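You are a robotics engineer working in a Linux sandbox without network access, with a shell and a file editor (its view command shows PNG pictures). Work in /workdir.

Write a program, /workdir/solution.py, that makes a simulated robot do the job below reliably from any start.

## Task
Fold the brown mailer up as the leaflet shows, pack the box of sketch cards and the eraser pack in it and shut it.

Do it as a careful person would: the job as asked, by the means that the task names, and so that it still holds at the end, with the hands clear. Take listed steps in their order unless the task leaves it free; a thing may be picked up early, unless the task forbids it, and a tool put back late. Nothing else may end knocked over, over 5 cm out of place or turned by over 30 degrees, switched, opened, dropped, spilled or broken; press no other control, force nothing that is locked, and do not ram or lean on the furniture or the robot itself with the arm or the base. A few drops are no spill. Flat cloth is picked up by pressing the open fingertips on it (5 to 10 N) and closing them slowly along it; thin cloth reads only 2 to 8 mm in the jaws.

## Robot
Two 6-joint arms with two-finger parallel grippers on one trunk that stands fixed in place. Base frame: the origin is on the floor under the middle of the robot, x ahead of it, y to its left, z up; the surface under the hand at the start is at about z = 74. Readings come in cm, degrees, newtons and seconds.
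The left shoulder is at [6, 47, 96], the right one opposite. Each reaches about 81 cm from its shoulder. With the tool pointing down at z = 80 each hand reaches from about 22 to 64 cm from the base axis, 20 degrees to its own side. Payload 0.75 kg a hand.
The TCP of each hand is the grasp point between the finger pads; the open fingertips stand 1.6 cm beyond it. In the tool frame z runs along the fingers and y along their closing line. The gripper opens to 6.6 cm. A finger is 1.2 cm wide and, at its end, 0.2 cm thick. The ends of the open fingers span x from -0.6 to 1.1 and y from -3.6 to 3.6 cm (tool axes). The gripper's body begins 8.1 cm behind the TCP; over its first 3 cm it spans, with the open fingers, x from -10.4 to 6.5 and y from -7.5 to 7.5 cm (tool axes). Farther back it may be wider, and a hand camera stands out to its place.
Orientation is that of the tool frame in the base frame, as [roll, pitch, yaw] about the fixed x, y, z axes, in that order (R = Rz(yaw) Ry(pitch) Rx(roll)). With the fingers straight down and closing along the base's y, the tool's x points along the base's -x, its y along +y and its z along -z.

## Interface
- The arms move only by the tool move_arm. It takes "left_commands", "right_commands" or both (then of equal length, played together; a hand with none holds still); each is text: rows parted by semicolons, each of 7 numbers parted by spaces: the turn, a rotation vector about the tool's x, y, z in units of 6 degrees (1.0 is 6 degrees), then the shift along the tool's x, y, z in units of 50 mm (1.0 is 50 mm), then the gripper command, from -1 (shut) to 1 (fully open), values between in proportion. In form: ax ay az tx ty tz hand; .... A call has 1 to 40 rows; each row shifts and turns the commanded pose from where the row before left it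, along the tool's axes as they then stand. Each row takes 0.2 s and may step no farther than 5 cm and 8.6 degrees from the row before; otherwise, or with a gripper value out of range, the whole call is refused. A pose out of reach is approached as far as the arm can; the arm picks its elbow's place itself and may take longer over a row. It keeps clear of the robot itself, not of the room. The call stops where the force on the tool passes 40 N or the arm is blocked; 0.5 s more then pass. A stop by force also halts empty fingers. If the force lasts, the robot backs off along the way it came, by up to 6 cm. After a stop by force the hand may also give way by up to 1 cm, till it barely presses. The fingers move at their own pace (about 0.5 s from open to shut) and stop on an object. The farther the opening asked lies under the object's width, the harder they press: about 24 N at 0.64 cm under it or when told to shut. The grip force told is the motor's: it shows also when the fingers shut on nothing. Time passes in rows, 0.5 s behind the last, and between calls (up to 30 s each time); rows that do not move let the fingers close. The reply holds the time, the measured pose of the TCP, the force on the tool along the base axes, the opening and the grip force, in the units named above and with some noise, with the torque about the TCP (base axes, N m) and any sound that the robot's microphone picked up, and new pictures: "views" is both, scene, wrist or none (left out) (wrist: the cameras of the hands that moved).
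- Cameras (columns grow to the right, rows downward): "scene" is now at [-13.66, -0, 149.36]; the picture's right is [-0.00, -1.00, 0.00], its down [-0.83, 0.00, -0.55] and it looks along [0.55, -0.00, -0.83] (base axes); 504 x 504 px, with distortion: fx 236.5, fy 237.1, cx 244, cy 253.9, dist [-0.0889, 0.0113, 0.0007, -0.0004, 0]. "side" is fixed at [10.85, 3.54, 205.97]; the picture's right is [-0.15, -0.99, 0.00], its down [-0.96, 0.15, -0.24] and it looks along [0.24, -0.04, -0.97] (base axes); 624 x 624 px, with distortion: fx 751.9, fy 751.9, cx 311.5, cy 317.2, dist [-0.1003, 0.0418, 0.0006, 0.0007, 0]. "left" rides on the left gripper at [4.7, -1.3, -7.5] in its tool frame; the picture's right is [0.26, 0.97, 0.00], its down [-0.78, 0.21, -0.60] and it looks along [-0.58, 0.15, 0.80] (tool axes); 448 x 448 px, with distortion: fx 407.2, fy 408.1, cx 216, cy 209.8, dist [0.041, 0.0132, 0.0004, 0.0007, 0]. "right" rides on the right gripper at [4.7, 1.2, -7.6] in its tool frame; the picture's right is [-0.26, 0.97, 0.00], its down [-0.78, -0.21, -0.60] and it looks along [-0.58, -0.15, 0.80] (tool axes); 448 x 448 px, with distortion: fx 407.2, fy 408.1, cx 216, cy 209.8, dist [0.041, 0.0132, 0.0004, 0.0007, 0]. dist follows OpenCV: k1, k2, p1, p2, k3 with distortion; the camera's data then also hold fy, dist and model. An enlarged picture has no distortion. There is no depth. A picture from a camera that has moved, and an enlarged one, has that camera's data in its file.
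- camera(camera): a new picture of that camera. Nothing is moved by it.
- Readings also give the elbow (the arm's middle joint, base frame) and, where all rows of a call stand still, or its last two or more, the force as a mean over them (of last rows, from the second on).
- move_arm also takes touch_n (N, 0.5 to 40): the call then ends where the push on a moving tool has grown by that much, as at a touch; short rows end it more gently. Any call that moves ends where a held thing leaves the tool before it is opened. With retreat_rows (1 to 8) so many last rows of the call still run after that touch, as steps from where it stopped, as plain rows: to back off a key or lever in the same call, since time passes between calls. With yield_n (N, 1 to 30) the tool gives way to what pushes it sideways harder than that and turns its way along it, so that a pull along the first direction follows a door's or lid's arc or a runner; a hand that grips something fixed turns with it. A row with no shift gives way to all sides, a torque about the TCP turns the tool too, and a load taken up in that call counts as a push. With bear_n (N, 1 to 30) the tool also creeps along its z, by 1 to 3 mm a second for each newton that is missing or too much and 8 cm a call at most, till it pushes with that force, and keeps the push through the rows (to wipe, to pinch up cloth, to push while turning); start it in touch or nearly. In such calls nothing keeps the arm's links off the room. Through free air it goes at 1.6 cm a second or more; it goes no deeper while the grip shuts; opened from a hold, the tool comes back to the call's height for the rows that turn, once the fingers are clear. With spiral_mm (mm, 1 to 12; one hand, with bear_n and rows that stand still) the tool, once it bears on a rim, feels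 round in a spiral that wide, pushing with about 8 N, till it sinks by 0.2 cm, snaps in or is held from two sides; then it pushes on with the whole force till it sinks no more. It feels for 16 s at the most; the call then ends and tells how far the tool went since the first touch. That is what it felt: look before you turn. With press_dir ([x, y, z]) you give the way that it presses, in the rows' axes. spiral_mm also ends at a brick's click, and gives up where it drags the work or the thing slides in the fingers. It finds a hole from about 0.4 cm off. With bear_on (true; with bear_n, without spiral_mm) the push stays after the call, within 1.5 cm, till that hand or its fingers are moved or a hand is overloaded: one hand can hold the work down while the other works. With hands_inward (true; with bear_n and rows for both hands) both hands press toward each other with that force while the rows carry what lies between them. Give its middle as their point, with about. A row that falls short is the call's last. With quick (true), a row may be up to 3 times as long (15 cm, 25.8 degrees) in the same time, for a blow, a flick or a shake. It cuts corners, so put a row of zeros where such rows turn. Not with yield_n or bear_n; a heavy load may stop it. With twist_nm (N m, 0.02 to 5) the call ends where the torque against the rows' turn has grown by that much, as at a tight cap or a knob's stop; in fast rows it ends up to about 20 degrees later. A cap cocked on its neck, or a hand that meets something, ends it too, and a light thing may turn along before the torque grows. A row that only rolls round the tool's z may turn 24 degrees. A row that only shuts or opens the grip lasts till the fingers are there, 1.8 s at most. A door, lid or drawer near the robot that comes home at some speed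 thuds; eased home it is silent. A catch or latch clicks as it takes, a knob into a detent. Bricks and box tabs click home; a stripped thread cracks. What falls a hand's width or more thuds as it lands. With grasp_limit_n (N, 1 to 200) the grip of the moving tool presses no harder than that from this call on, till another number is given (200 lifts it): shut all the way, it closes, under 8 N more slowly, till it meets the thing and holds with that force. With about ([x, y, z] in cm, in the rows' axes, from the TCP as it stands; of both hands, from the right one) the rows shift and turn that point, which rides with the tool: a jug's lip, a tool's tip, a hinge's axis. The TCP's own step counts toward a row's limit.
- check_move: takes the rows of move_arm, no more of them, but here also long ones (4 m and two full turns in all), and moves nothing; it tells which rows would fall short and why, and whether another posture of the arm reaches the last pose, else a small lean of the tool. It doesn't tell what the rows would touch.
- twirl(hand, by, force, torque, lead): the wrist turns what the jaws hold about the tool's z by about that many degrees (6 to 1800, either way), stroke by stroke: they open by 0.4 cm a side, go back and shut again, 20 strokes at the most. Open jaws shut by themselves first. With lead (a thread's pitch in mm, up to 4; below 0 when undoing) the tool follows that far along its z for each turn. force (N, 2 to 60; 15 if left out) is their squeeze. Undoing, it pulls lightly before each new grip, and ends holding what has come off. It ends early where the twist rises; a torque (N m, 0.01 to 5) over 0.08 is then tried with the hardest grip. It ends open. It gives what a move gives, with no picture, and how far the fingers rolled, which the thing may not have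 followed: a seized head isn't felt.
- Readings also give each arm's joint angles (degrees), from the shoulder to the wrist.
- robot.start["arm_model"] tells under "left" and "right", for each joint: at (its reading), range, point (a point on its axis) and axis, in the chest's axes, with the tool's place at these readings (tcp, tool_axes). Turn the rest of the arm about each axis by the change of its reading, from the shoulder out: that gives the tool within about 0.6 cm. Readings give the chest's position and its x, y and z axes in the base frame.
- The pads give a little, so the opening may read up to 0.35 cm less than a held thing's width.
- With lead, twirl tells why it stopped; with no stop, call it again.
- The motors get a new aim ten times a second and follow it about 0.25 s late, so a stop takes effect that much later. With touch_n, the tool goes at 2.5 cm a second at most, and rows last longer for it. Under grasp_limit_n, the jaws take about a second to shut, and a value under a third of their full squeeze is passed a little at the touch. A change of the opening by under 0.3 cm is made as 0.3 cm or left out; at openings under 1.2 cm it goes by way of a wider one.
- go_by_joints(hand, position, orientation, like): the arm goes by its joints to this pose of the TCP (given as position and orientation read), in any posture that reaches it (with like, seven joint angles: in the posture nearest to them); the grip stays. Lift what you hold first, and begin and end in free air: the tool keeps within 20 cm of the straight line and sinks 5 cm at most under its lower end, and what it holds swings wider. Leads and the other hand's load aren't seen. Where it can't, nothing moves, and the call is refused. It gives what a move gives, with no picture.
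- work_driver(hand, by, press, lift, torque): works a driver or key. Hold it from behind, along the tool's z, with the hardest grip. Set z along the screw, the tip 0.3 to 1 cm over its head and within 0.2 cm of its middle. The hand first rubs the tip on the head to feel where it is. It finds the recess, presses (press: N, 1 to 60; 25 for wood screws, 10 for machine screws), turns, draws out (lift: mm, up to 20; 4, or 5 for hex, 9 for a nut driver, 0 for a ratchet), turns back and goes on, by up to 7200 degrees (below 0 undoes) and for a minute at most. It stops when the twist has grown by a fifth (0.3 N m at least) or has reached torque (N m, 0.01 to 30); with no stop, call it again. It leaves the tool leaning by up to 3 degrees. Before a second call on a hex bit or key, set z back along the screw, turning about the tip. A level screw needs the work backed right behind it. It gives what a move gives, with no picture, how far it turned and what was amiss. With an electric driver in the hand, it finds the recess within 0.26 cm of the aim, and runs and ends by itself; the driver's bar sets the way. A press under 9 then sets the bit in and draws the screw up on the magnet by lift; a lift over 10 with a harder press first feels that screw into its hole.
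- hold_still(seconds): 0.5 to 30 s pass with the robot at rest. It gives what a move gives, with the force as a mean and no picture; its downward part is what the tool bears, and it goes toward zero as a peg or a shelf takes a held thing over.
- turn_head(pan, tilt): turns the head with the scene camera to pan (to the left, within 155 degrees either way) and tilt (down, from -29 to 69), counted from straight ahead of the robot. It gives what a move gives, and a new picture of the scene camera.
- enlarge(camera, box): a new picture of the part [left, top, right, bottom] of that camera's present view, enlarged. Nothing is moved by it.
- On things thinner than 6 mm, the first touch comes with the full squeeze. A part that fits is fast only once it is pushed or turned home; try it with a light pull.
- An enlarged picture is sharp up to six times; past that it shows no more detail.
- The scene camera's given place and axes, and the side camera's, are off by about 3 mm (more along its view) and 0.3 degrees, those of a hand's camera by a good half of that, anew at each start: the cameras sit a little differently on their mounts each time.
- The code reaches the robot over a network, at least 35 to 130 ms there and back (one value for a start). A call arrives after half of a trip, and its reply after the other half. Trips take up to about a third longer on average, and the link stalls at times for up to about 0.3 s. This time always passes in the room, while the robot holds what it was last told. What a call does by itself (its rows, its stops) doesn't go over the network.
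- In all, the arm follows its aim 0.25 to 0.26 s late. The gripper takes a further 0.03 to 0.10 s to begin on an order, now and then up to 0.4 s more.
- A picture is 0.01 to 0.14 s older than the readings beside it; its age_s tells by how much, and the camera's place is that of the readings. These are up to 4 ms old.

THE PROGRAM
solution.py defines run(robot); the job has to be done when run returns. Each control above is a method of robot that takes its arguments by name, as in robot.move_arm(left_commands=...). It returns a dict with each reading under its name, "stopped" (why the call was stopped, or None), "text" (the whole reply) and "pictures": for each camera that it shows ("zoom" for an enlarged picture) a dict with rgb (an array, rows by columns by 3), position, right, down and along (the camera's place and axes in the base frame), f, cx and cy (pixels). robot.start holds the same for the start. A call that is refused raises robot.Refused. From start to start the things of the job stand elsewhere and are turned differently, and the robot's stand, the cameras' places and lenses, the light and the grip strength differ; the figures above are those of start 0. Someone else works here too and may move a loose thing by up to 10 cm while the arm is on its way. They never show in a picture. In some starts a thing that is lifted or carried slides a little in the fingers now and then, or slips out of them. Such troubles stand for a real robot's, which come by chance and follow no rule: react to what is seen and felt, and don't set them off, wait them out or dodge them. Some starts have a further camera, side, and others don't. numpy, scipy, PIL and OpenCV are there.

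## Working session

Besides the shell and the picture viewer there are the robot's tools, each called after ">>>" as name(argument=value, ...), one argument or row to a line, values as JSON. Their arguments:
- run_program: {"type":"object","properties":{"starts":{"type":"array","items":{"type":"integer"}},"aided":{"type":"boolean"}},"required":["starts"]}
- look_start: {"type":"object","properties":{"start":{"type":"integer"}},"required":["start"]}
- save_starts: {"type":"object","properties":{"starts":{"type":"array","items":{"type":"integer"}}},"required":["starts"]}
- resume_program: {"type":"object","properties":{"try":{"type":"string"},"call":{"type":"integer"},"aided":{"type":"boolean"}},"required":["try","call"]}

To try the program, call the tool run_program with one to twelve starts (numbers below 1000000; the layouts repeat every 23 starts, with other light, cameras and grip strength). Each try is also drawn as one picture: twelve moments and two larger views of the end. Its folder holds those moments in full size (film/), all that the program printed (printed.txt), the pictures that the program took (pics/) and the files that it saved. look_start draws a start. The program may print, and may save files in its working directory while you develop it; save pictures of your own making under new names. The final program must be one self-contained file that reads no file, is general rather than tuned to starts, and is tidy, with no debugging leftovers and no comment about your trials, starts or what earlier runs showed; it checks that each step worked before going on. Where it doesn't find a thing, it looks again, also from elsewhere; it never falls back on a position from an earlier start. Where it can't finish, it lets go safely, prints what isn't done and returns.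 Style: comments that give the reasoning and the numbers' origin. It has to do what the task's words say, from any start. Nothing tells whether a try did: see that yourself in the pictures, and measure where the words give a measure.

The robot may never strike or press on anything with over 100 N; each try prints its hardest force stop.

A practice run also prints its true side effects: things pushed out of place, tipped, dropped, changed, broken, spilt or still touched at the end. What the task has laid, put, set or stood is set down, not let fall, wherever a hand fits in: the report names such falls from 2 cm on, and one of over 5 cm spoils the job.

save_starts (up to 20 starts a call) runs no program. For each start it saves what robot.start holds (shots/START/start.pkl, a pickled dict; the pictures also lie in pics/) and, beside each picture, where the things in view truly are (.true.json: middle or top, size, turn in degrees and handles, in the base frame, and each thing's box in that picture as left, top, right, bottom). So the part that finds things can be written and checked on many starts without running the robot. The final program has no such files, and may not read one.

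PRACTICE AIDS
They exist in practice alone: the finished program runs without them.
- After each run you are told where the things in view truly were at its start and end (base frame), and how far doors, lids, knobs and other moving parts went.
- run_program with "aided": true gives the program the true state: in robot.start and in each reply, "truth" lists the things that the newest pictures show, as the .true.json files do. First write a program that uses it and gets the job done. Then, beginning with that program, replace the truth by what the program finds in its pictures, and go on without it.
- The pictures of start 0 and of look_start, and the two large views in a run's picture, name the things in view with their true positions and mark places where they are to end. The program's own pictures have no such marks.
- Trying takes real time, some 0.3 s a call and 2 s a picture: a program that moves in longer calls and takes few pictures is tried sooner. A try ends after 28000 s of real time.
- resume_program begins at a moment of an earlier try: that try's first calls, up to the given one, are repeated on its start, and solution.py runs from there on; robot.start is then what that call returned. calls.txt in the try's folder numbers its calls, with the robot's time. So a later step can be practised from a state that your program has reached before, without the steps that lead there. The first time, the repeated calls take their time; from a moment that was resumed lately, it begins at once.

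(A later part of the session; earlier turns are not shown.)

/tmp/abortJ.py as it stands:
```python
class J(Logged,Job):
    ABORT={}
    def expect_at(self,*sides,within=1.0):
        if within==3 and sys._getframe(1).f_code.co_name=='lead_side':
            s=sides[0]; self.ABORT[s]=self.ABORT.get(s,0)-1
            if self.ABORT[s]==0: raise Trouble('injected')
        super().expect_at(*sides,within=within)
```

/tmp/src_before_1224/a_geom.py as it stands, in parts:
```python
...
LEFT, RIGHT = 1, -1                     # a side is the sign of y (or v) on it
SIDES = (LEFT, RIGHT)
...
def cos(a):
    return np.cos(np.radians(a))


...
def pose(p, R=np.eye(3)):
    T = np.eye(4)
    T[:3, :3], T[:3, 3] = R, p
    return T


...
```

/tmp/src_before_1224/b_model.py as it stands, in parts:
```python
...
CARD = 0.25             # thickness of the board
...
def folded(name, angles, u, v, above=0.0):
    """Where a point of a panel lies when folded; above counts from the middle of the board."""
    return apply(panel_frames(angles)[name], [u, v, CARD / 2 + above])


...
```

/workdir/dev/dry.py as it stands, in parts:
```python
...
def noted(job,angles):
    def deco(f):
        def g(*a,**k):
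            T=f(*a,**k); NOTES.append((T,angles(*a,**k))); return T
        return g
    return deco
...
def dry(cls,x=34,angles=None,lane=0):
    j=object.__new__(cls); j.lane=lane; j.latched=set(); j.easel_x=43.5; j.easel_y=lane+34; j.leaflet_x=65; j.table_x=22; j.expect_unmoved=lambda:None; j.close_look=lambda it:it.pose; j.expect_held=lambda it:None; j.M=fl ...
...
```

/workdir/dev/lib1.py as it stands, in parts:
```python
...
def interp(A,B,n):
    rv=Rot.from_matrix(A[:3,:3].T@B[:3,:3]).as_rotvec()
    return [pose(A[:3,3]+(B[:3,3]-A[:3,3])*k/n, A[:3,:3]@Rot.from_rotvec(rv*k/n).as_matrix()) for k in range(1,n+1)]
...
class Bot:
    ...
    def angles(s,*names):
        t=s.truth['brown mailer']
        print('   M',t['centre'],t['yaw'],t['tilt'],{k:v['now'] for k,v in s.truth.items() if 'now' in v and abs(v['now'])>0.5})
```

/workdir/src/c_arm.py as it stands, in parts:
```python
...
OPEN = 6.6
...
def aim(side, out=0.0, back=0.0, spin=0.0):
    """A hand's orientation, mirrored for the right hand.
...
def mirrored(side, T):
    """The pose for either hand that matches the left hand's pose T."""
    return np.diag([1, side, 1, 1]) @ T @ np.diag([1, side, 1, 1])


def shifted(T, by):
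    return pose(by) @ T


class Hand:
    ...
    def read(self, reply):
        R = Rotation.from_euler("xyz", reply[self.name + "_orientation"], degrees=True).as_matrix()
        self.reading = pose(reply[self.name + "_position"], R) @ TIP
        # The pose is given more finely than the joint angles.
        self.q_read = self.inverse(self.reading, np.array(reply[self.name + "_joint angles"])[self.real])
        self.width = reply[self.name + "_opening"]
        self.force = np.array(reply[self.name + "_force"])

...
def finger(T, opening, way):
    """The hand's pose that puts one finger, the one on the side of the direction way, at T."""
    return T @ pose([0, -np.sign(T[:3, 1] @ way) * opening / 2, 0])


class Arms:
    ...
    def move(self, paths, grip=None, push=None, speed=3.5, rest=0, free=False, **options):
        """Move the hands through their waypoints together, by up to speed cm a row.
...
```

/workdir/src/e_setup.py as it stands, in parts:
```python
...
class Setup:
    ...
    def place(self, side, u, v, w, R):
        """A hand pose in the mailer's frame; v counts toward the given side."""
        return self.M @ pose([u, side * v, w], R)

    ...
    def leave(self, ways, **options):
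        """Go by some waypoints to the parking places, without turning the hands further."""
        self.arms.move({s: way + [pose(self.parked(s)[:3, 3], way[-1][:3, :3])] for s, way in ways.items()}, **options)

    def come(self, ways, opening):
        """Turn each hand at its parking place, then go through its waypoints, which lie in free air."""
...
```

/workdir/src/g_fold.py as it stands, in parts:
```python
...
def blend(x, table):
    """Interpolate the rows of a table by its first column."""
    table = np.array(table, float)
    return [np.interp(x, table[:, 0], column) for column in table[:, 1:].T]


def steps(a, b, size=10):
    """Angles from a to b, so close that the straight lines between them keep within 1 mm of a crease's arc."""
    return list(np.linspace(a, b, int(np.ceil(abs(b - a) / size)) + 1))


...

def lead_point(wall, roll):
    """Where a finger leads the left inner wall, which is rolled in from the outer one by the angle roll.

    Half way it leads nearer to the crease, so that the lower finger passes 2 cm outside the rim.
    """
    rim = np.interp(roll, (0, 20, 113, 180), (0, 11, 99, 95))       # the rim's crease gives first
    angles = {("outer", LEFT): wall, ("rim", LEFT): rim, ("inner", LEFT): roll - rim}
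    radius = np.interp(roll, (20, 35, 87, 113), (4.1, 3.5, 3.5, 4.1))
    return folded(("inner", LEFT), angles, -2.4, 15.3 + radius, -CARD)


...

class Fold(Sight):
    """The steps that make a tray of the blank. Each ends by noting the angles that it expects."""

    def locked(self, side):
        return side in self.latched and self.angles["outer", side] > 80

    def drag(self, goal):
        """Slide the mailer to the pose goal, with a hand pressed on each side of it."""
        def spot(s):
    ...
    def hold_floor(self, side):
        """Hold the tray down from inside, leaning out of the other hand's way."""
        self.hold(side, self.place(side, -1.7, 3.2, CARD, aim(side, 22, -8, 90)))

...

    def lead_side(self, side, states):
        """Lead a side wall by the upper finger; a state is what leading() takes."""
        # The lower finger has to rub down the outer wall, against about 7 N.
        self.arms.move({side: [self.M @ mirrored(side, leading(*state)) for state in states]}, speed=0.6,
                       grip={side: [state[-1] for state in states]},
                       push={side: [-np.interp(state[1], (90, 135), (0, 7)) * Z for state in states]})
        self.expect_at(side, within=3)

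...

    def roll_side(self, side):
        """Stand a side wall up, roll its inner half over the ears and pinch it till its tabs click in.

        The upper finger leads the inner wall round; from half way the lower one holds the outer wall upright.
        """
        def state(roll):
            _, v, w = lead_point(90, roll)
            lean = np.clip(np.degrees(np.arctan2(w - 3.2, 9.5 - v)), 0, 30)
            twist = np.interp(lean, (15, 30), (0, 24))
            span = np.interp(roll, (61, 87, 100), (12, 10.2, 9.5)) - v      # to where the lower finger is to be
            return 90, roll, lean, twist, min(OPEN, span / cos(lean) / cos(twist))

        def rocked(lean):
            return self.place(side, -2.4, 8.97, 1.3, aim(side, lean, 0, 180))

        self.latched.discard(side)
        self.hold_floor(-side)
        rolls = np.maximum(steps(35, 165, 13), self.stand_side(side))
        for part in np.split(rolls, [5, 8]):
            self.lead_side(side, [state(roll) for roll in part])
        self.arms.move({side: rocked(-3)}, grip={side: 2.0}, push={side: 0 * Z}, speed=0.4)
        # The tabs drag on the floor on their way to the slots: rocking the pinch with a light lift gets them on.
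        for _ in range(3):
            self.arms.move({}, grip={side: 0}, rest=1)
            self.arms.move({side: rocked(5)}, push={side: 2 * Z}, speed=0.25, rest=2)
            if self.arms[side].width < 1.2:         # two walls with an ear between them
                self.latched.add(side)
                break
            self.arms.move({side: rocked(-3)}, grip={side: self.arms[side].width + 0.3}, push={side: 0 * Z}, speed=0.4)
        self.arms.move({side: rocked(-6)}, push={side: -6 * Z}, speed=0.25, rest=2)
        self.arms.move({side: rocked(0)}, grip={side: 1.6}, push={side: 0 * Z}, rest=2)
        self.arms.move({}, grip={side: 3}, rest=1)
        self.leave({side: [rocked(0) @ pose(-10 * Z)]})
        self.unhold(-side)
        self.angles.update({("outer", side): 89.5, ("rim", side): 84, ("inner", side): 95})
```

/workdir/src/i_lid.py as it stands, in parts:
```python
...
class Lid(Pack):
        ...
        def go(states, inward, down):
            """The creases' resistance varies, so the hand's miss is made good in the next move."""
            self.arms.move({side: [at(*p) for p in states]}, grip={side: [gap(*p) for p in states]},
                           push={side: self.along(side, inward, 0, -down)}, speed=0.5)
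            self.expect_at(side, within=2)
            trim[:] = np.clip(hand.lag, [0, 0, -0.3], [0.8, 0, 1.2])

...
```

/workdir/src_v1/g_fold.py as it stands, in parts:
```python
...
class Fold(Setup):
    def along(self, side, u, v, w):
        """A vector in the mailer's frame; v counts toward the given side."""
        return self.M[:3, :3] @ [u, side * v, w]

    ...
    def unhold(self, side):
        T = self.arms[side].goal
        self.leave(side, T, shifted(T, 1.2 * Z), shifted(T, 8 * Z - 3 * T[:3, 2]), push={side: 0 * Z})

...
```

```bash
cd /workdir; python3 - <<'EOF'
p='src/g_fold.py'; s=open(p).read()
a=s.index('def lead_point('); b=s.index('class Fold(Sight):'); s=s[:a]+s[b:]
a=s.index('    def lead_side(self'); b=s.index('        self.arms.move({side: rocked(-3)}, grip={side: 2.0}')
s=s[:a]+'''    def roll_side(self, side):
        """Stand a side wall up, roll its inner half over the ears and latch it.

        The upper finger leads the inner wall round; from half way the lower one holds the outer wall upright.
        A waypoint holds the wall's angle, the inner wall's roll, where along it the upper finger is,
        the hand's lean and twist, and the opening.
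        """
        def creases(wall, roll, side=LEFT):
            rim = np.interp(roll, (0, 20, 113, 180), (0, 11, 99, 95))       # the rim's crease gives first
            return {("outer", side): wall, ("rim", side): rim, ("inner", side): roll - rim}

        def touch(wall, roll, u=0.0):
            """Half way the finger leads nearer to the crease, so that the lower one passes 2 cm outside the rim."""
            radius = np.interp(roll, (20, 35, 87, 113), (4.1, 3.5, 3.5, 4.1))
            return folded(("inner", LEFT), creases(wall, roll), u, 15.3 + radius, -CARD)

        @noted(self, lambda wall, roll, *more: creases(wall, roll, side))
        def at(wall, roll, u, lean, twist, opening):
            T = pose(touch(wall, roll, u), aim(LEFT, lean, 0, twist - 180))
            return self.M @ mirrored(side, finger(T, opening, Z - Y))

        def upright(roll):
            _, v, w = touch(90, roll)
            lean = np.clip(np.degrees(np.arctan2(w - 3.2, 9.5 - v)), 0, 30)
            twist = np.interp(lean, (15, 30), (0, 24))
            span = np.interp(roll, (61, 87, 100), (12, 10.2, 9.5)) - v      # to where the lower finger is to be
            return 90, roll, -2.4, lean, twist, min(OPEN, span / cos(lean) / cos(twist))

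        first, inward = min(self.angles["outer", side], 60) - 12, 0 * Z
        bent = self.angles["rim", side] + self.angles["inner", side]
        if bent < 20:           # the fingers begin side by side, to keep the hand's body off the table
            rising = (first, 0, -2.4, 50, 85, 1.3), (first + 20, 15, -2.4, 48, 75, 1.3), (90, 20, -2.4, 36, 40, OPEN)
        elif bent < 65:         # a wall that is bent already is met farther in, and gives by some 25 degrees more
            rising = (first, bent, -2.4, 30, 48, OPEN), (90, bent + 25, -2.4, 30, 24, OPEN)
        else:                   # sprung back from a full roll, it is so limp that the lower finger has to stand it up
            rising, inward = ((first + 5, 112, 0.2, 42, 48, OPEN), upright(102)), self.along(side, 0, -3, 0)
        way = [(a, *blend(a, rising)) for a in steps(rising[0][0], 90)]
        rolling = [upright(max(roll, way[-1][1])) for roll in steps(35, 165, 13)]
        start = at(*way[0])
        self.latched.discard(side)
        self.hold_floor(-side)
        self.come({side: [shifted(start, self.along(side, 0, 5, 8)), shifted(start, self.along(side, 0, 4, 0))]},
                  way[0][-1])
        for part in (way, rolling[:5], rolling[5:8], rolling[8:]):
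            # The lower finger has to rub down the outer wall, against about 7 N.
            self.arms.move({side: [at(*p) for p in part]}, grip={side: [p[-1] for p in part]}, speed=0.6,
                           push={side: [inward - np.interp(p[1], (90, 135), (0, 7)) * Z for p in part]})
            self.expect_at(side, within=3)
        self.latch_side(side)
        self.unhold(-side)
        self.angles.update({("outer", side): 89.5, ("rim", side): 84, ("inner", side): 95})

    def latch_side(self, side):
        """Pinch the wall that the fingers have rolled in till its tabs click into the floor, and let go."""
        def rocked(lean):
            return self.place(side, -2.4, 8.97, 1.3, aim(side, lean, 0, 180))

'''+s[b:]
s=s.replace('''        self.leave({side: [rocked(0) @ pose(-10 * Z)]})
        self.unhold(-side)
        self.angles.update({("outer", side): 89.5, ("rim", side): 84, ("inner", side): 95})
''','''        self.leave({side: [rocked(0) @ pose(-10 * Z)]})
''')
open(p,'w').write(s)
EOF
python3 dev/dry.py < /tmp/rollC.py 2>&1 | cut -c1-200 | head -40
python3 dev/dry.py <<'EOF' 2>&1 | cut -c1-220 | head -8
up={'back':90,'front':90}; ears={**up,**{(n+' ear',s):90 for n in('front','back') for s in SIDES}}
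for s,lane in ((LEFT,0),):
  for ou,rim,inn in ((50,33,69),):
    j=dry(Job,39.5,{**ears,('outer',s):ou,('rim',s):rim,('inner',s):inn},lane); j.roll_side(s)
EOF
```

```text
m:7<come [26] l:limit6=6.8@24
m:7<roll_side [17] l:limit6=7.6@0
-- 1 0 50 48 54 [-168. -142. -142. -128. -129. -127.] [-175.  175.]
m:7<come [25] l:limit6=5.6@23
m:7<roll_side [19] l:limit6=6.4@0
-- 1 0 42 40 47 [-169. -142. -142. -128. -129. -127.] [-175.  175.]
-- 1 0 37 0 0 [-154. -146. -149. -128. -129. -127.] [-175.  175.]
-- 1 0 50 30 30 [-145. -149. -149. -128. -129. -127.] [-175.  175.]
-- 1 -5.5 50 48 54 [-160. -133. -133. -124. -125. -124.] [-175.  175.]
-- 1 -5.5 42 40 47 [-161. -133. -133. -124. -125. -124.] [-175.  175.]
-- 1 -5.5 37 0 0 [-150. -135. -137. -124. -125. -124.] [-175.  175.]
-- 1 -5.5 50 30 30 [-134. -137. -137. -124. -125. -124.] [-175.  175.]
m:7<come [26] r:limit6=6.8@24
m:7<roll_side [17] r:limit6=7.6@0
-- -1 0 50 48 54 [-168. -142. -142. -128. -129. -127.] [-175.  175.]
m:7<come [25] r:limit6=5.6@23
m:7<roll_side [19] r:limit6=6.4@0
-- -1 0 42 40 47 [-169. -142. -142. -128. -129. -127.] [-175.  175.]
-- -1 0 37 0 0 [-154. -146. -149. -128. -129. -127.] [-175.  175.]
-- -1 0 50 30 30 [-144. -149. -149. -128. -129. -127.] [-175.  175.]
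m:7<come [25] r:limit6=0.4@23
m:7<roll_side [17] r:limit6=1.0@0
-- -1 -5.5 50 48 54 [-175. -152. -152. -132. -133. -131.] [-175.  175.]
m:7<come [25] r:limit6=-0.5@23
m:7<roll_side [19] r:limit6=0.1@0
-- -1 -5.5 42 40 47 [-176. -152. -152. -132. -133. -131.] [-175.  175.]
-- -1 -5.5 37 0 0 [-156. -156. -161. -132. -133. -131.] [-175.  175.]
-- -1 -5.5 50 30 30 [-154. -161. -161. -132. -133. -131.] [-175.  175.]
come:934<roll_side [26] l:limit6=6.8@24
roll_side:1565< [17] l:limit6=7.6@0 l:Oul/f=0.0@10 l:Rml/f=-0.0@8
roll_side:1565< [7] HH/rail/cam=0.6@6
roll_side:1565< [5] HH/rail/cam=0.7@0
latch_side:1577<roll_side [2] HH/rail/cam=1.4@0 l:Inl/f=0.0@1
latch_side:1580<roll_side [2] l:Oul/f=-0.4@0 l:Rml/f=-0.4@0 l:Inl/f=-0.6@0 l:FEl/f=-0.1@0 HH/rail/cam=1.4@0
latch_side:1581<roll_side [6] l:Oul/f=-0.4@0 l:Rml/f=-0.5@4 l:Inl/f=-0.7@4 l:FEl/f=-0.2@4 HH/rail/cam=1.7@0
latch_side:1586<roll_side [8] l:Oul/f=-0.6@6 l:Rml/f=-0.6@6 l:Inl/f=-0.7@0 l:FEl/f=-0.3@6 HH/rail/cam=0.9@6
```

```bash
cd /workdir; sed -i 's/(first + 5, 112, 0.2, 42, 48, OPEN)/(first + 5, 114, 0.2, 40, 50, OPEN)/' src/g_fold.py; python3 dev/dry.py < /tmp/rollC.py 2>&1 | grep -E "^--.* (50 48|42 40)"; sed -i "s/=='lead_side'/=='roll_side'/" /tmp/abortJ.py; (cat /tmp/abortJ.py; echo "def run(robot):
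    J.ABORT.update({LEFT:4,RIGHT:4}); play_stages(load(robot,J,'082_start69','s6'),7,8)") | dev/mk.sh
```

```text
-- 1 0 50 48 54 [-162. -142. -142. -128. -129. -127.] [-175.  175.]
-- 1 0 42 40 47 [-163. -142. -142. -128. -129. -127.] [-175.  175.]
-- 1 -5.5 50 48 54 [-153. -133. -133. -124. -125. -124.] [-175.  175.]
-- 1 -5.5 42 40 47 [-154. -133. -133. -124. -125. -124.] [-175.  175.]
-- -1 0 50 48 54 [-162. -142. -142. -128. -129. -127.] [-175.  175.]
-- -1 0 42 40 47 [-163. -142. -142. -128. -129. -127.] [-175.  175.]
-- -1 -5.5 50 48 54 [-169. -152. -152. -132. -133. -131.] [-175.  175.]
-- -1 -5.5 42 40 47 [-170. -152. -152. -132. -133. -131.] [-175.  175.]
```

>>> resume_program(
  try="082_start69",
  call=177,
  aided=true,
)

```text
start 69: the program ran to its end; ended at 765 s after 96 calls; force stops 0; side effects: none; picture: runs/086_start69/film.png
truly, at the start (base frame, cm): brown mailer middle [31.8, -3.1, 74.1], turned -107.0 degrees; box of sketch cards middle [51.7, -25.3, 74.9], turned 31.0 degrees; brown mailer inside top [32.2, -3.2, 74.3], turned -107.0 degrees; eraser pack middle [53.6, 14.7, 74.9], turned -160.0 degrees; brown mailer left front ear middle [27.1, 10.4, 74.1], turned to -0.0 degrees (shut 90.0, open 0.0); brown mailer right outer wall middle [28.3, -14.6, 74.1], turned to -0.0 degrees (shut 90.0, open 0.0); brown mailer left outer wall middle [35.3, 8.4, 74.1], turned to -0.0 degrees (shut 90.0, open 0.0); brown mailer front wall middle [23.6, -0.7, 74.1], turned to 0.0 degrees (shut 90.0, open 0.0); brown mailer right back ear middle [36.5, -16.7, 74.1], turned to 0.0 degrees (shut 90.0, open 0.0); brown mailer right wall top middle [27.5, -17.5, 74.1], turned to 0.0 degrees (shut 90.0, open 0.0); brown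 mailer left wall top middle [36.1, 11.2, 74.1], turned to 0.0 degrees (shut 90.0, open 0.0); brown mailer right inner wall middle [26.6, -20.3, 74.1], turned to 0.0 degrees (shut 90.0, open 0.0); brown mailer left inner wall middle [37.0, 14.0, 74.1], turned to 0.0 degrees (shut 90.0, open 0.0); brown mailer back wall middle [40.0, -5.6, 74.1], turned to -0.0 degrees (shut 90.0, open 0.0); brown mailer right front ear middle [20.4, -11.8, 74.1], turned to -0.0 degrees (shut 90.0, open 0.0); brown mailer right lid wing middle [45.3, -17.8, 74.1], turned to 0.0 degrees (shut 90.0, open 0.0)
truly, at the end (base frame, cm): brown mailer middle [39.7, -5.2, 74.1], turned -90.0 degrees; box of sketch cards middle [50.1, -43.3, 74.9], turned -24.0 degrees; brown mailer inside top [40.1, -5.2, 74.3], turned -90.0 degrees; eraser pack middle [27.7, 27.4, 74.9], turned 80.0 degrees; brown mailer right lid wing middle [45.7, -15.3, 85.3], turned to 0.0 degrees (shut 90.0, open 0.0); brown mailer tuck flap middle [45.8, -5.2, 93.2], turned to 0.0 degrees (shut 90.0, open 0.0); brown mailer right wall top middle [39.7, -14.2, 79.5], turned to 79.8 degrees (shut 90.0, open 0.0); board clip middle [45.8, 34.5, 77.9], turned -90.0 degrees; brown mailer right front ear middle [36.4, -14.2, 76.7], turned to 89.5 degrees (shut 90.0, open 0.0); stump cup middle [34.0, 41.0, 77.0], turned -80.0 degrees; brown mailer right outer wall middle [39.7, -14.5, 76.8], turned to 89.6 degrees (shut 90.0, open 0.0); brown mailer right inner wall middle [39.7, -13.8, 77.0], turned to 99.3 degrees (shut 90.0, open 0.0); brown mailer lid middle [45.7, -5.2, 85.2], turned to 0.1 degrees (shut 90.0, open 0.0); brown mailer right back ear middle [43.0, -14.2, 76.7], turned to 89.5 degrees (shut 90.0, open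 0.0); drawing board middle [53.0, 38.5, 82.2], turned -90.0 degrees; brown mailer left lid wing middle [45.7, 5.0, 85.3], turned to 0.0 degrees (shut 90.0, open 0.0)
truly, parts that move: brown mailer left front ear turns from 90 (shut) to 0 (open) degrees: -0 at the start, -0 to 91.8 on the way, 89.5 at the end; brown mailer right outer wall turns from 90 (shut) to 0 (open) degrees: -0 at the start, -0 to 90.6 on the way, 89.6 at the end; brown mailer left outer wall turns from 90 (shut) to 0 (open) degrees: -0 at the start, -0 to 90.5 on the way, 89.6 at the end; brown mailer front wall turns from 90 (shut) to 0 (open) degrees: 0 at the start, 0 to 90.1 on the way, 89.9 at the end; brown mailer right back ear turns from 90 (shut) to 0 (open) degrees: 0 at the start, 0 to 93.6 on the way, 89.5 at the end; brown mailer right wall top turns from 90 (shut) to 0 (open) degrees: 0 at the start, 0 to 99.3 on the way, 79.8 at the end; brown mailer left wall top turns from 90 (shut) to 0 (open) degrees: 0 at the start, 0 to 98.5 on the way, 80 at the end; brown mailer right inner wall turns from 90 (shut) to 0 (open) degrees: 0 at the start, 0 to 113.5 on the way, 99.3 at the end
Looking again, as injected.
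Looking again, as injected.
all done, t=765
```

```bash
cd /workdir; cut -c1-150 runs/086_start69/log.txt | grep -v -E "withdraw|leave|park|lift_side|hold|keys" | head -70
```

```text
==== stage 7
LOOK #190 t541 (39.43 -5.57 -1.1) err (-0.15 0.02 0.3) tilt 0 misfit [0.4] front=90 Oul=36 Inl=5/1
  #194 come:934<roll_side | l -2.9 22.5 4.1 lag -0.1 0.2 -0.2 F -3 2 2 o1.35
  #195 roll_side:1565<lock_side | l -4.2 10.4 8.5 lag -0.3 -0.4 0.1 F -3 5 1 o6.58
  #196 roll_side:1565<lock_side | l -3.3 7.8 5.0 lag -0.4 -0.1 -0.4 F -1 3 4 o6.32
  #197 roll_side:1565<lock_side | l -2.2 7.8 2.5 lag -0.2 -0.5 0.7 F -2 3 3 o4.21
  #198 roll_side:1565<lock_side | l -2.5 8.4 1.4 lag 0.1 -0.0 0.1 F 1 -4 6 o2.26
!! Looking again, as injected.
LOOK #208 t591 (39.43 -5.43 -1.1) err (-0.14 0.04 0.4) tilt 0 misfit [0.1] Oul=52 Rml=48 Inl=39
  #212 come:934<roll_side | l -2.2 14.6 4.8 lag -0.1 -0.1 -0.2 F -2 2 2 o6.60
  #213 roll_side:1565<lock_side | l -3.4 7.3 3.7 lag 0.7 -0.1 0.4 F -5 9 5 o4.94
  #214 roll_side:1565<lock_side | l -3.4 7.3 3.7 lag 0.7 -0.1 0.4 F -5 9 6 o4.94
  #215 roll_side:1565<lock_side | l -3.2 7.4 2.3 lag 0.8 -0.1 0.8 F -4 8 3 o4.16
  #216 roll_side:1565<lock_side | l -3.0 8.4 1.5 lag 0.6 0.1 0.0 F 2 -1 9 o2.31
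  #217 latch_side:1577<roll_side | l -3.0 8.4 1.5 lag 0.6 0.6 -0.2 F -4 4 4 o2.29
  #218 latch_side:1580<roll_side | l -2.8 9.1 1.5 lag 0.4 -0.1 -0.2 F -7 9 8 o0.86
  #219 latch_side:1581<roll_side | l -2.8 9.0 1.5 lag 0.4 -0.0 -0.2 F -0 -2 2 o0.86
   >> heard: click, click
  #220 latch_side:1586<roll_side | l -2.8 9.1 1.4 lag 0.4 -0.1 -0.1 F -7 9 14 o0.88
  #221 latch_side:1587<roll_side | l -2.6 9.3 0.7 lag 0.2 -0.3 0.6 F 4 -6 -4 o1.61
  #222 latch_side:1588<roll_side | l -2.5 9.4 0.7 lag 0.1 -0.4 0.6 F 3 -3 -3 o2.99
LOOK #225 t636 (39.57 -5.39 -1.2) err (-0.17 -0.02 0.5) tilt 0 misfit [0.0] Oul=88 Inl=96
saved s7 call 225 t 635.6
==== stage 8
LOOK #238 t670 (39.44 -5.32 -1.1) err (-0.17 0.01 0.1) tilt 0 misfit [0.0] Our=40 Inr=-2/1
  #242 come:934<roll_side | r -3.0 -22.4 4.6 lag -0.0 0.0 0.0 F -2 -1 3 o1.30
  #243 roll_side:1565<lock_side | r -4.2 -10.3 8.5 lag -0.3 0.3 0.0 F -3 -4 2 o6.58
  #244 roll_side:1565<lock_side | r -3.4 -7.8 4.9 lag -0.3 0.1 -0.3 F -3 -3 4 o6.58
  #245 roll_side:1565<lock_side | r -2.4 -7.6 2.8 lag -0.0 0.3 0.4 F -2 -3 4 o4.45
  #246 roll_side:1565<lock_side | r -2.6 -8.4 1.5 lag 0.2 -0.1 0.0 F -1 3 15 o2.34
!! Looking again, as injected.
LOOK #256 t719 (39.33 -5.32 -0.5) err (-0.17 -0.04 0.7) tilt 0 misfit [0.1] Our=54 Rmr=40/55 Inr=46/29 FEr=92 BEr=90
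  #260 come:934<roll_side | r -2.4 -14.4 4.8 lag 0.1 0.2 -0.2 F -2 -1 1 o6.60
  #261 roll_side:1565<lock_side | r -3.1 -7.1 3.8 lag 0.3 -0.0 0.3 F -5 -8 4 o5.10
  #262 roll_side:1565<lock_side | r -3.1 -7.2 3.7 lag 0.3 0.0 0.4 F -3 -8 4 o4.94
  #263 roll_side:1565<lock_side | r -3.0 -7.3 2.5 lag 0.6 -0.0 0.7 F -3 -7 3 o4.19
  #264 roll_side:1565<lock_side | r -2.8 -8.2 1.4 lag 0.4 -0.2 0.1 F -2 -4 18 o2.39
  #265 latch_side:1577<roll_side | r -2.8 -8.3 1.5 lag 0.4 -0.7 -0.2 F -6 -4 4 o2.39
  #266 latch_side:1580<roll_side | r -2.6 -8.9 1.4 lag 0.2 -0.0 -0.1 F -6 -6 11 o0.83
  #267 latch_side:1581<roll_side | r -2.6 -8.9 1.5 lag 0.2 -0.1 -0.2 F 0 0 3 o0.86
   >> heard: click, click
  #268 latch_side:1586<roll_side | r -2.6 -8.9 1.4 lag 0.2 -0.0 -0.1 F -5 -8 16 o0.88
  #269 latch_side:1587<roll_side | r -2.4 -9.0 1.0 lag -0.0 0.0 0.3 F 3 4 -3 o1.59
  #270 latch_side:1588<roll_side | r -2.4 -8.9 1.1 lag -0.0 -0.0 0.2 F 3 4 -3 o2.99
LOOK #273 t765 (39.44 -5.32 -0.0) err (-0.24 0.06 0.3) tilt 0 misfit [0.0] Our=90 Inr=94/99
saved s8 call 273 t 764.6
!! all done, t=765
```

```bash
cd /workdir; ls runs | tail -5; sed -n '/def roll_side/,$p' src/g_fold.py; (cat /tmp/J.py; echo "def run(robot): play_stages(fresh(robot,J))") | dev/mk.sh; tail -5 solution.py; python3 dev/dry.py < /tmp/margins.py 2>&1 | cut -c1-200
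```

```text
082_start80
083_start80
084_start80
085_start69
086_start69
    def roll_side(self, side):
        """Stand a side wall up, roll its inner half over the ears and latch it.

        The upper finger leads the inner wall round; from half way the lower one holds the outer wall upright.
        A waypoint holds the wall's angle, the inner wall's roll, where along it the upper finger is,
        the hand's lean and twist, and the opening.
        """
        def creases(wall, roll, side=LEFT):
            rim = np.interp(roll, (0, 20, 113, 180), (0, 11, 99, 95))       # the rim's crease gives first
            return {("outer", side): wall, ("rim", side): rim, ("inner", side): roll - rim}

        def touch(wall, roll, u=0.0):
            """Half way the finger leads nearer to the crease, so that the lower one passes 2 cm outside the rim."""
            radius = np.interp(roll, (20, 35, 87, 113), (4.1, 3.5, 3.5, 4.1))
            return folded(("inner", LEFT), creases(wall, roll), u, 15.3 + radius, -CARD)

        @noted(self, lambda wall, roll, *more: creases(wall, roll, side))
        def at(wall, roll, u, lean, twist, opening):
            T = pose(touch(wall, roll, u), aim(LEFT, lean, 0, twist - 180))
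            return self.M @ mirrored(side, finger(T, opening, Z - Y))

        def upright(roll):
            _, v, w = touch(90, roll)
            lean = np.clip(np.degrees(np.arctan2(w - 3.2, 9.5 - v)), 0, 30)
            twist = np.interp(lean, (15, 30), (0, 24))
            span = np.interp(roll, (61, 87, 100), (12, 10.2, 9.5)) - v      # to where the lower finger is to be
            return 90, roll, -2.4, lean, twist, min(OPEN, span / cos(lean) / cos(twist))

        first, inward = min(self.angles["outer", side], 60) - 12, 0 * Z
        bent = self.angles["rim", side] + self.angles["inner", side]
        if bent < 20:           # the fingers begin side by side, to keep the hand's body off the table
            rising = (first, 0, -2.4, 50, 85, 1.3), (first + 20, 15, -2.4, 48, 75, 1.3), (90, 20, -2.4, 36, 40, OPEN)
        elif bent < 65:         # a wall that is bent already is met farther in, and gives by some 25 degrees more
            rising = (first, bent, -2.4, 30, 48, OPEN), (90, bent + 25, -2.4, 30, 24, OPEN)
        else:                   # sprung back from a full roll, it is so limp that the lower finger has to stand it up
            rising, inward = ((first + 5, 114, 0.2, 40, 50, OPEN), upright(102)), self.along(side, 0, -3, 0)
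        way = [(a, *blend(a, rising)) for a in steps(rising[0][0], 90)]
        rolling = [upright(max(roll, way[-1][1])) for roll in steps(35, 165, 13)]
        start = at(*way[0])
        self.latched.discard(side)
        self.hold_floor(-side)
        self.come({side: [shifted(start, self.along(side, 0, 5, 8)), shifted(start, self.along(side, 0, 4, 0))]},
                  way[0][-1])
        for part in (way, rolling[:5], rolling[5:8], rolling[8:]):
            # The lower finger has to rub down the outer wall, against about 7 N.
            self.arms.move({side: [at(*p) for p in part]}, grip={side: [p[-1] for p in part]}, speed=0.6,
                           push={side: [inward - np.interp(p[1], (90, 135), (0, 7)) * Z for p in part]})
            self.expect_at(side, within=3)
        self.latch_side(side)
        self.unhold(-side)
        self.angles.update({("outer", side): 89.5, ("rim", side): 84, ("inner", side): 95})

    def latch_side(self, side):
        """Pinch the wall that the fingers have rolled in till its tabs click into the floor, and let go."""
        def rocked(lean):
            return self.place(side, -2.4, 8.97, 1.3, aim(side, lean, 0, 180))

        self.arms.move({side: rocked(-3)}, grip={side: 2.0}, push={side: 0 * Z}, speed=0.4)
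        # The tabs drag on the floor on their way to the slots: rocking the pinch with a light lift gets them on.
        for _ in range(3):
            self.arms.move({}, grip={side: 0}, rest=1)
            self.arms.move({side: rocked(5)}, push={side: 2 * Z}, speed=0.25, rest=2)
            if self.arms[side].width < 1.2:         # two walls with an ear between them
                self.latched.add(side)
                break
            self.arms.move({side: rocked(-3)}, grip={side: self.arms[side].width + 0.3}, push={side: 0 * Z}, speed=0.4)
        self.arms.move({side: rocked(-6)}, push={side: -6 * Z}, speed=0.25, rest=2)
        self.arms.move({side: rocked(0)}, grip={side: 1.6}, push={side: 0 * Z}, rest=2)
        self.arms.move({}, grip={side: 3}, rest=1)
        self.leave({side: [rocked(0) @ pose(-10 * Z)]})


    return job
class J(Logged,Job):
    def follow(self):
        b=self.M; super().follow(); LOG('FOLLOW',P3(b),P3(self.M),'err',P3(inv(aided_M(self))@self.M) if self.D is not None else '')
def run(robot): play_stages(fresh(robot,J))
raise back : lplate=1.7(-5.5, -1.3, -1, 4)
raise front : lj2=5.6(-5.5, 1.3, -1, 4) lreach=1.0(-5.5, 1.3, -1, 4) rplate=0.4(0, -1.3, -1, -4) rj4=0.3(0, -1.3, 1, -4)
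set front : lplate=2.4(0, -1.3, 1, 4) rplate=2.4(0, -1.3, -1, -4)
ear front left nominal : lplate=2.4(0)
ear front left : lplate=0.3(0, -1.3, 1, 4)
ear front right nominal : rplate=2.4(-5.5)
ear front right : rplate=0.3(0, -1.3, -1, -4)
bend_flap : rj4=-2.5(0, -1.3, 1, -4)
wings_in nominal : lplate=1.4(0) rplate=1.4(0)
wings_in : lplate=1.4(0, -1.3, 1, 4) rplate=1.4(0, -1.3, 1, 4)
```

```bash
cd /workdir; ls; ls runs | tail -5; wc -l src/*.py solution.py; tail -20 solution.py; cat dev/final.sh; cat dev/brief.sh
```

```text
dev
pics
runs
shots
solution.py
src
src_v1
start0
082_start80
083_start80
084_start80
085_start69
086_start69
   102 src/a_geom.py
    79 src/b_model.py
   269 src/c_arm.py
   222 src/d_vision.py
   217 src/d_w_fit.py
   215 src/e_setup.py
   179 src/f_sight.py
   308 src/g_fold.py
   222 src/h_pack.py
   157 src/i_lid.py
   144 src/j_job.py
    12 src/z_run.py
  2297 solution.py
  4423 total
    print('all done, t=%.0f'%job.robot.t)

def print(*a,**k):
    _print(*a,**k)
    if 'fake' not in sys.modules: LOG('!!',*a)

def load_at(robot,cls,run,name,n):
    """the job as it was after the look that ended at call n"""
    job=load(robot,cls,run,name); f=open(glob.glob('/workdir/runs/%s*/data2.pkl'%run)[0],'rb')
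    while True:
        r=pickle.load(f)
        if r['kind']=='look' and r['n']==n: break
    job.M,job.angles=r['M'],r['angles']; job.robot.n=n
    s=job.robot._r.hold_still(seconds=0.5)
    for h in job.arms.hands.values(): h.read(s); h.opening=h.width; h.adopt(h.forward(h.q_read+h.sag))
    return job
class J(Logged,Job):
    def follow(self):
        b=self.M; super().follow(); LOG('FOLLOW',P3(b),P3(self.M),'err',P3(inv(aided_M(self))@self.M) if self.D is not None else '')
def run(robot): play_stages(fresh(robot,J))
#!/bin/bash
# build the final solution.py
cd /workdir; cat src/*.py | grep -v '^ *@noted(' > solution.py; python3 -m py_compile solution.py; rm -rf __pycache__
awk 'length>120{print FNR": "length}' solution.py; wc -l solution.py
#!/bin/bash
# brief.sh NNN : troubles, and looks that are far off the truth or fit badly
cd /workdir; python3 - "$1" <<'PY'
import sys,glob,re
for d in sorted(glob.glob('runs/%s_*'%sys.argv[1])):
    L=open(d+'/log.txt').read().split('\n'); out=[]; st=''; looks=0
    for k,l in enumerate(L):
        if l.startswith('===='): st=l.split()[-1]; looks=0
        if l.startswith('M '): print('==',d[5:],l)
        if l.startswith(('!!','UNMOVED')): print('  s'+st,l[:150],'<',L[k-1].strip()[:110] if 'done' not in l else '')
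        if l.startswith('LOOK'):
            looks+=1
            m=re.search(r'err \((\S+) (\S+) (\S+)\)',l); mis=eval(re.search(r'misfit (\[.*?\])',l).group(1))
            far=[x for x in re.findall(r'(\w+)=(-?\d+)/(-?\d+)',l) if abs(int(x[1])-int(x[2]))>12 and not(st=='11' and x[0][:2] in('Wg','In','FE','BE') and looks>2)]
            if m and (max(abs(float(m.group(1))),abs(float(m.group(2))))>.45 or abs(float(m.group(3)))>1.5) or len(mis)!=1 or mis[0]>10 or far or looks>{'3':4,'4':3,'5':1,'6':1,'7':2,'8':2,'9':1,'10':1,'11':3}.get(st,2): print('  s'+st,l[:170])
PY
```

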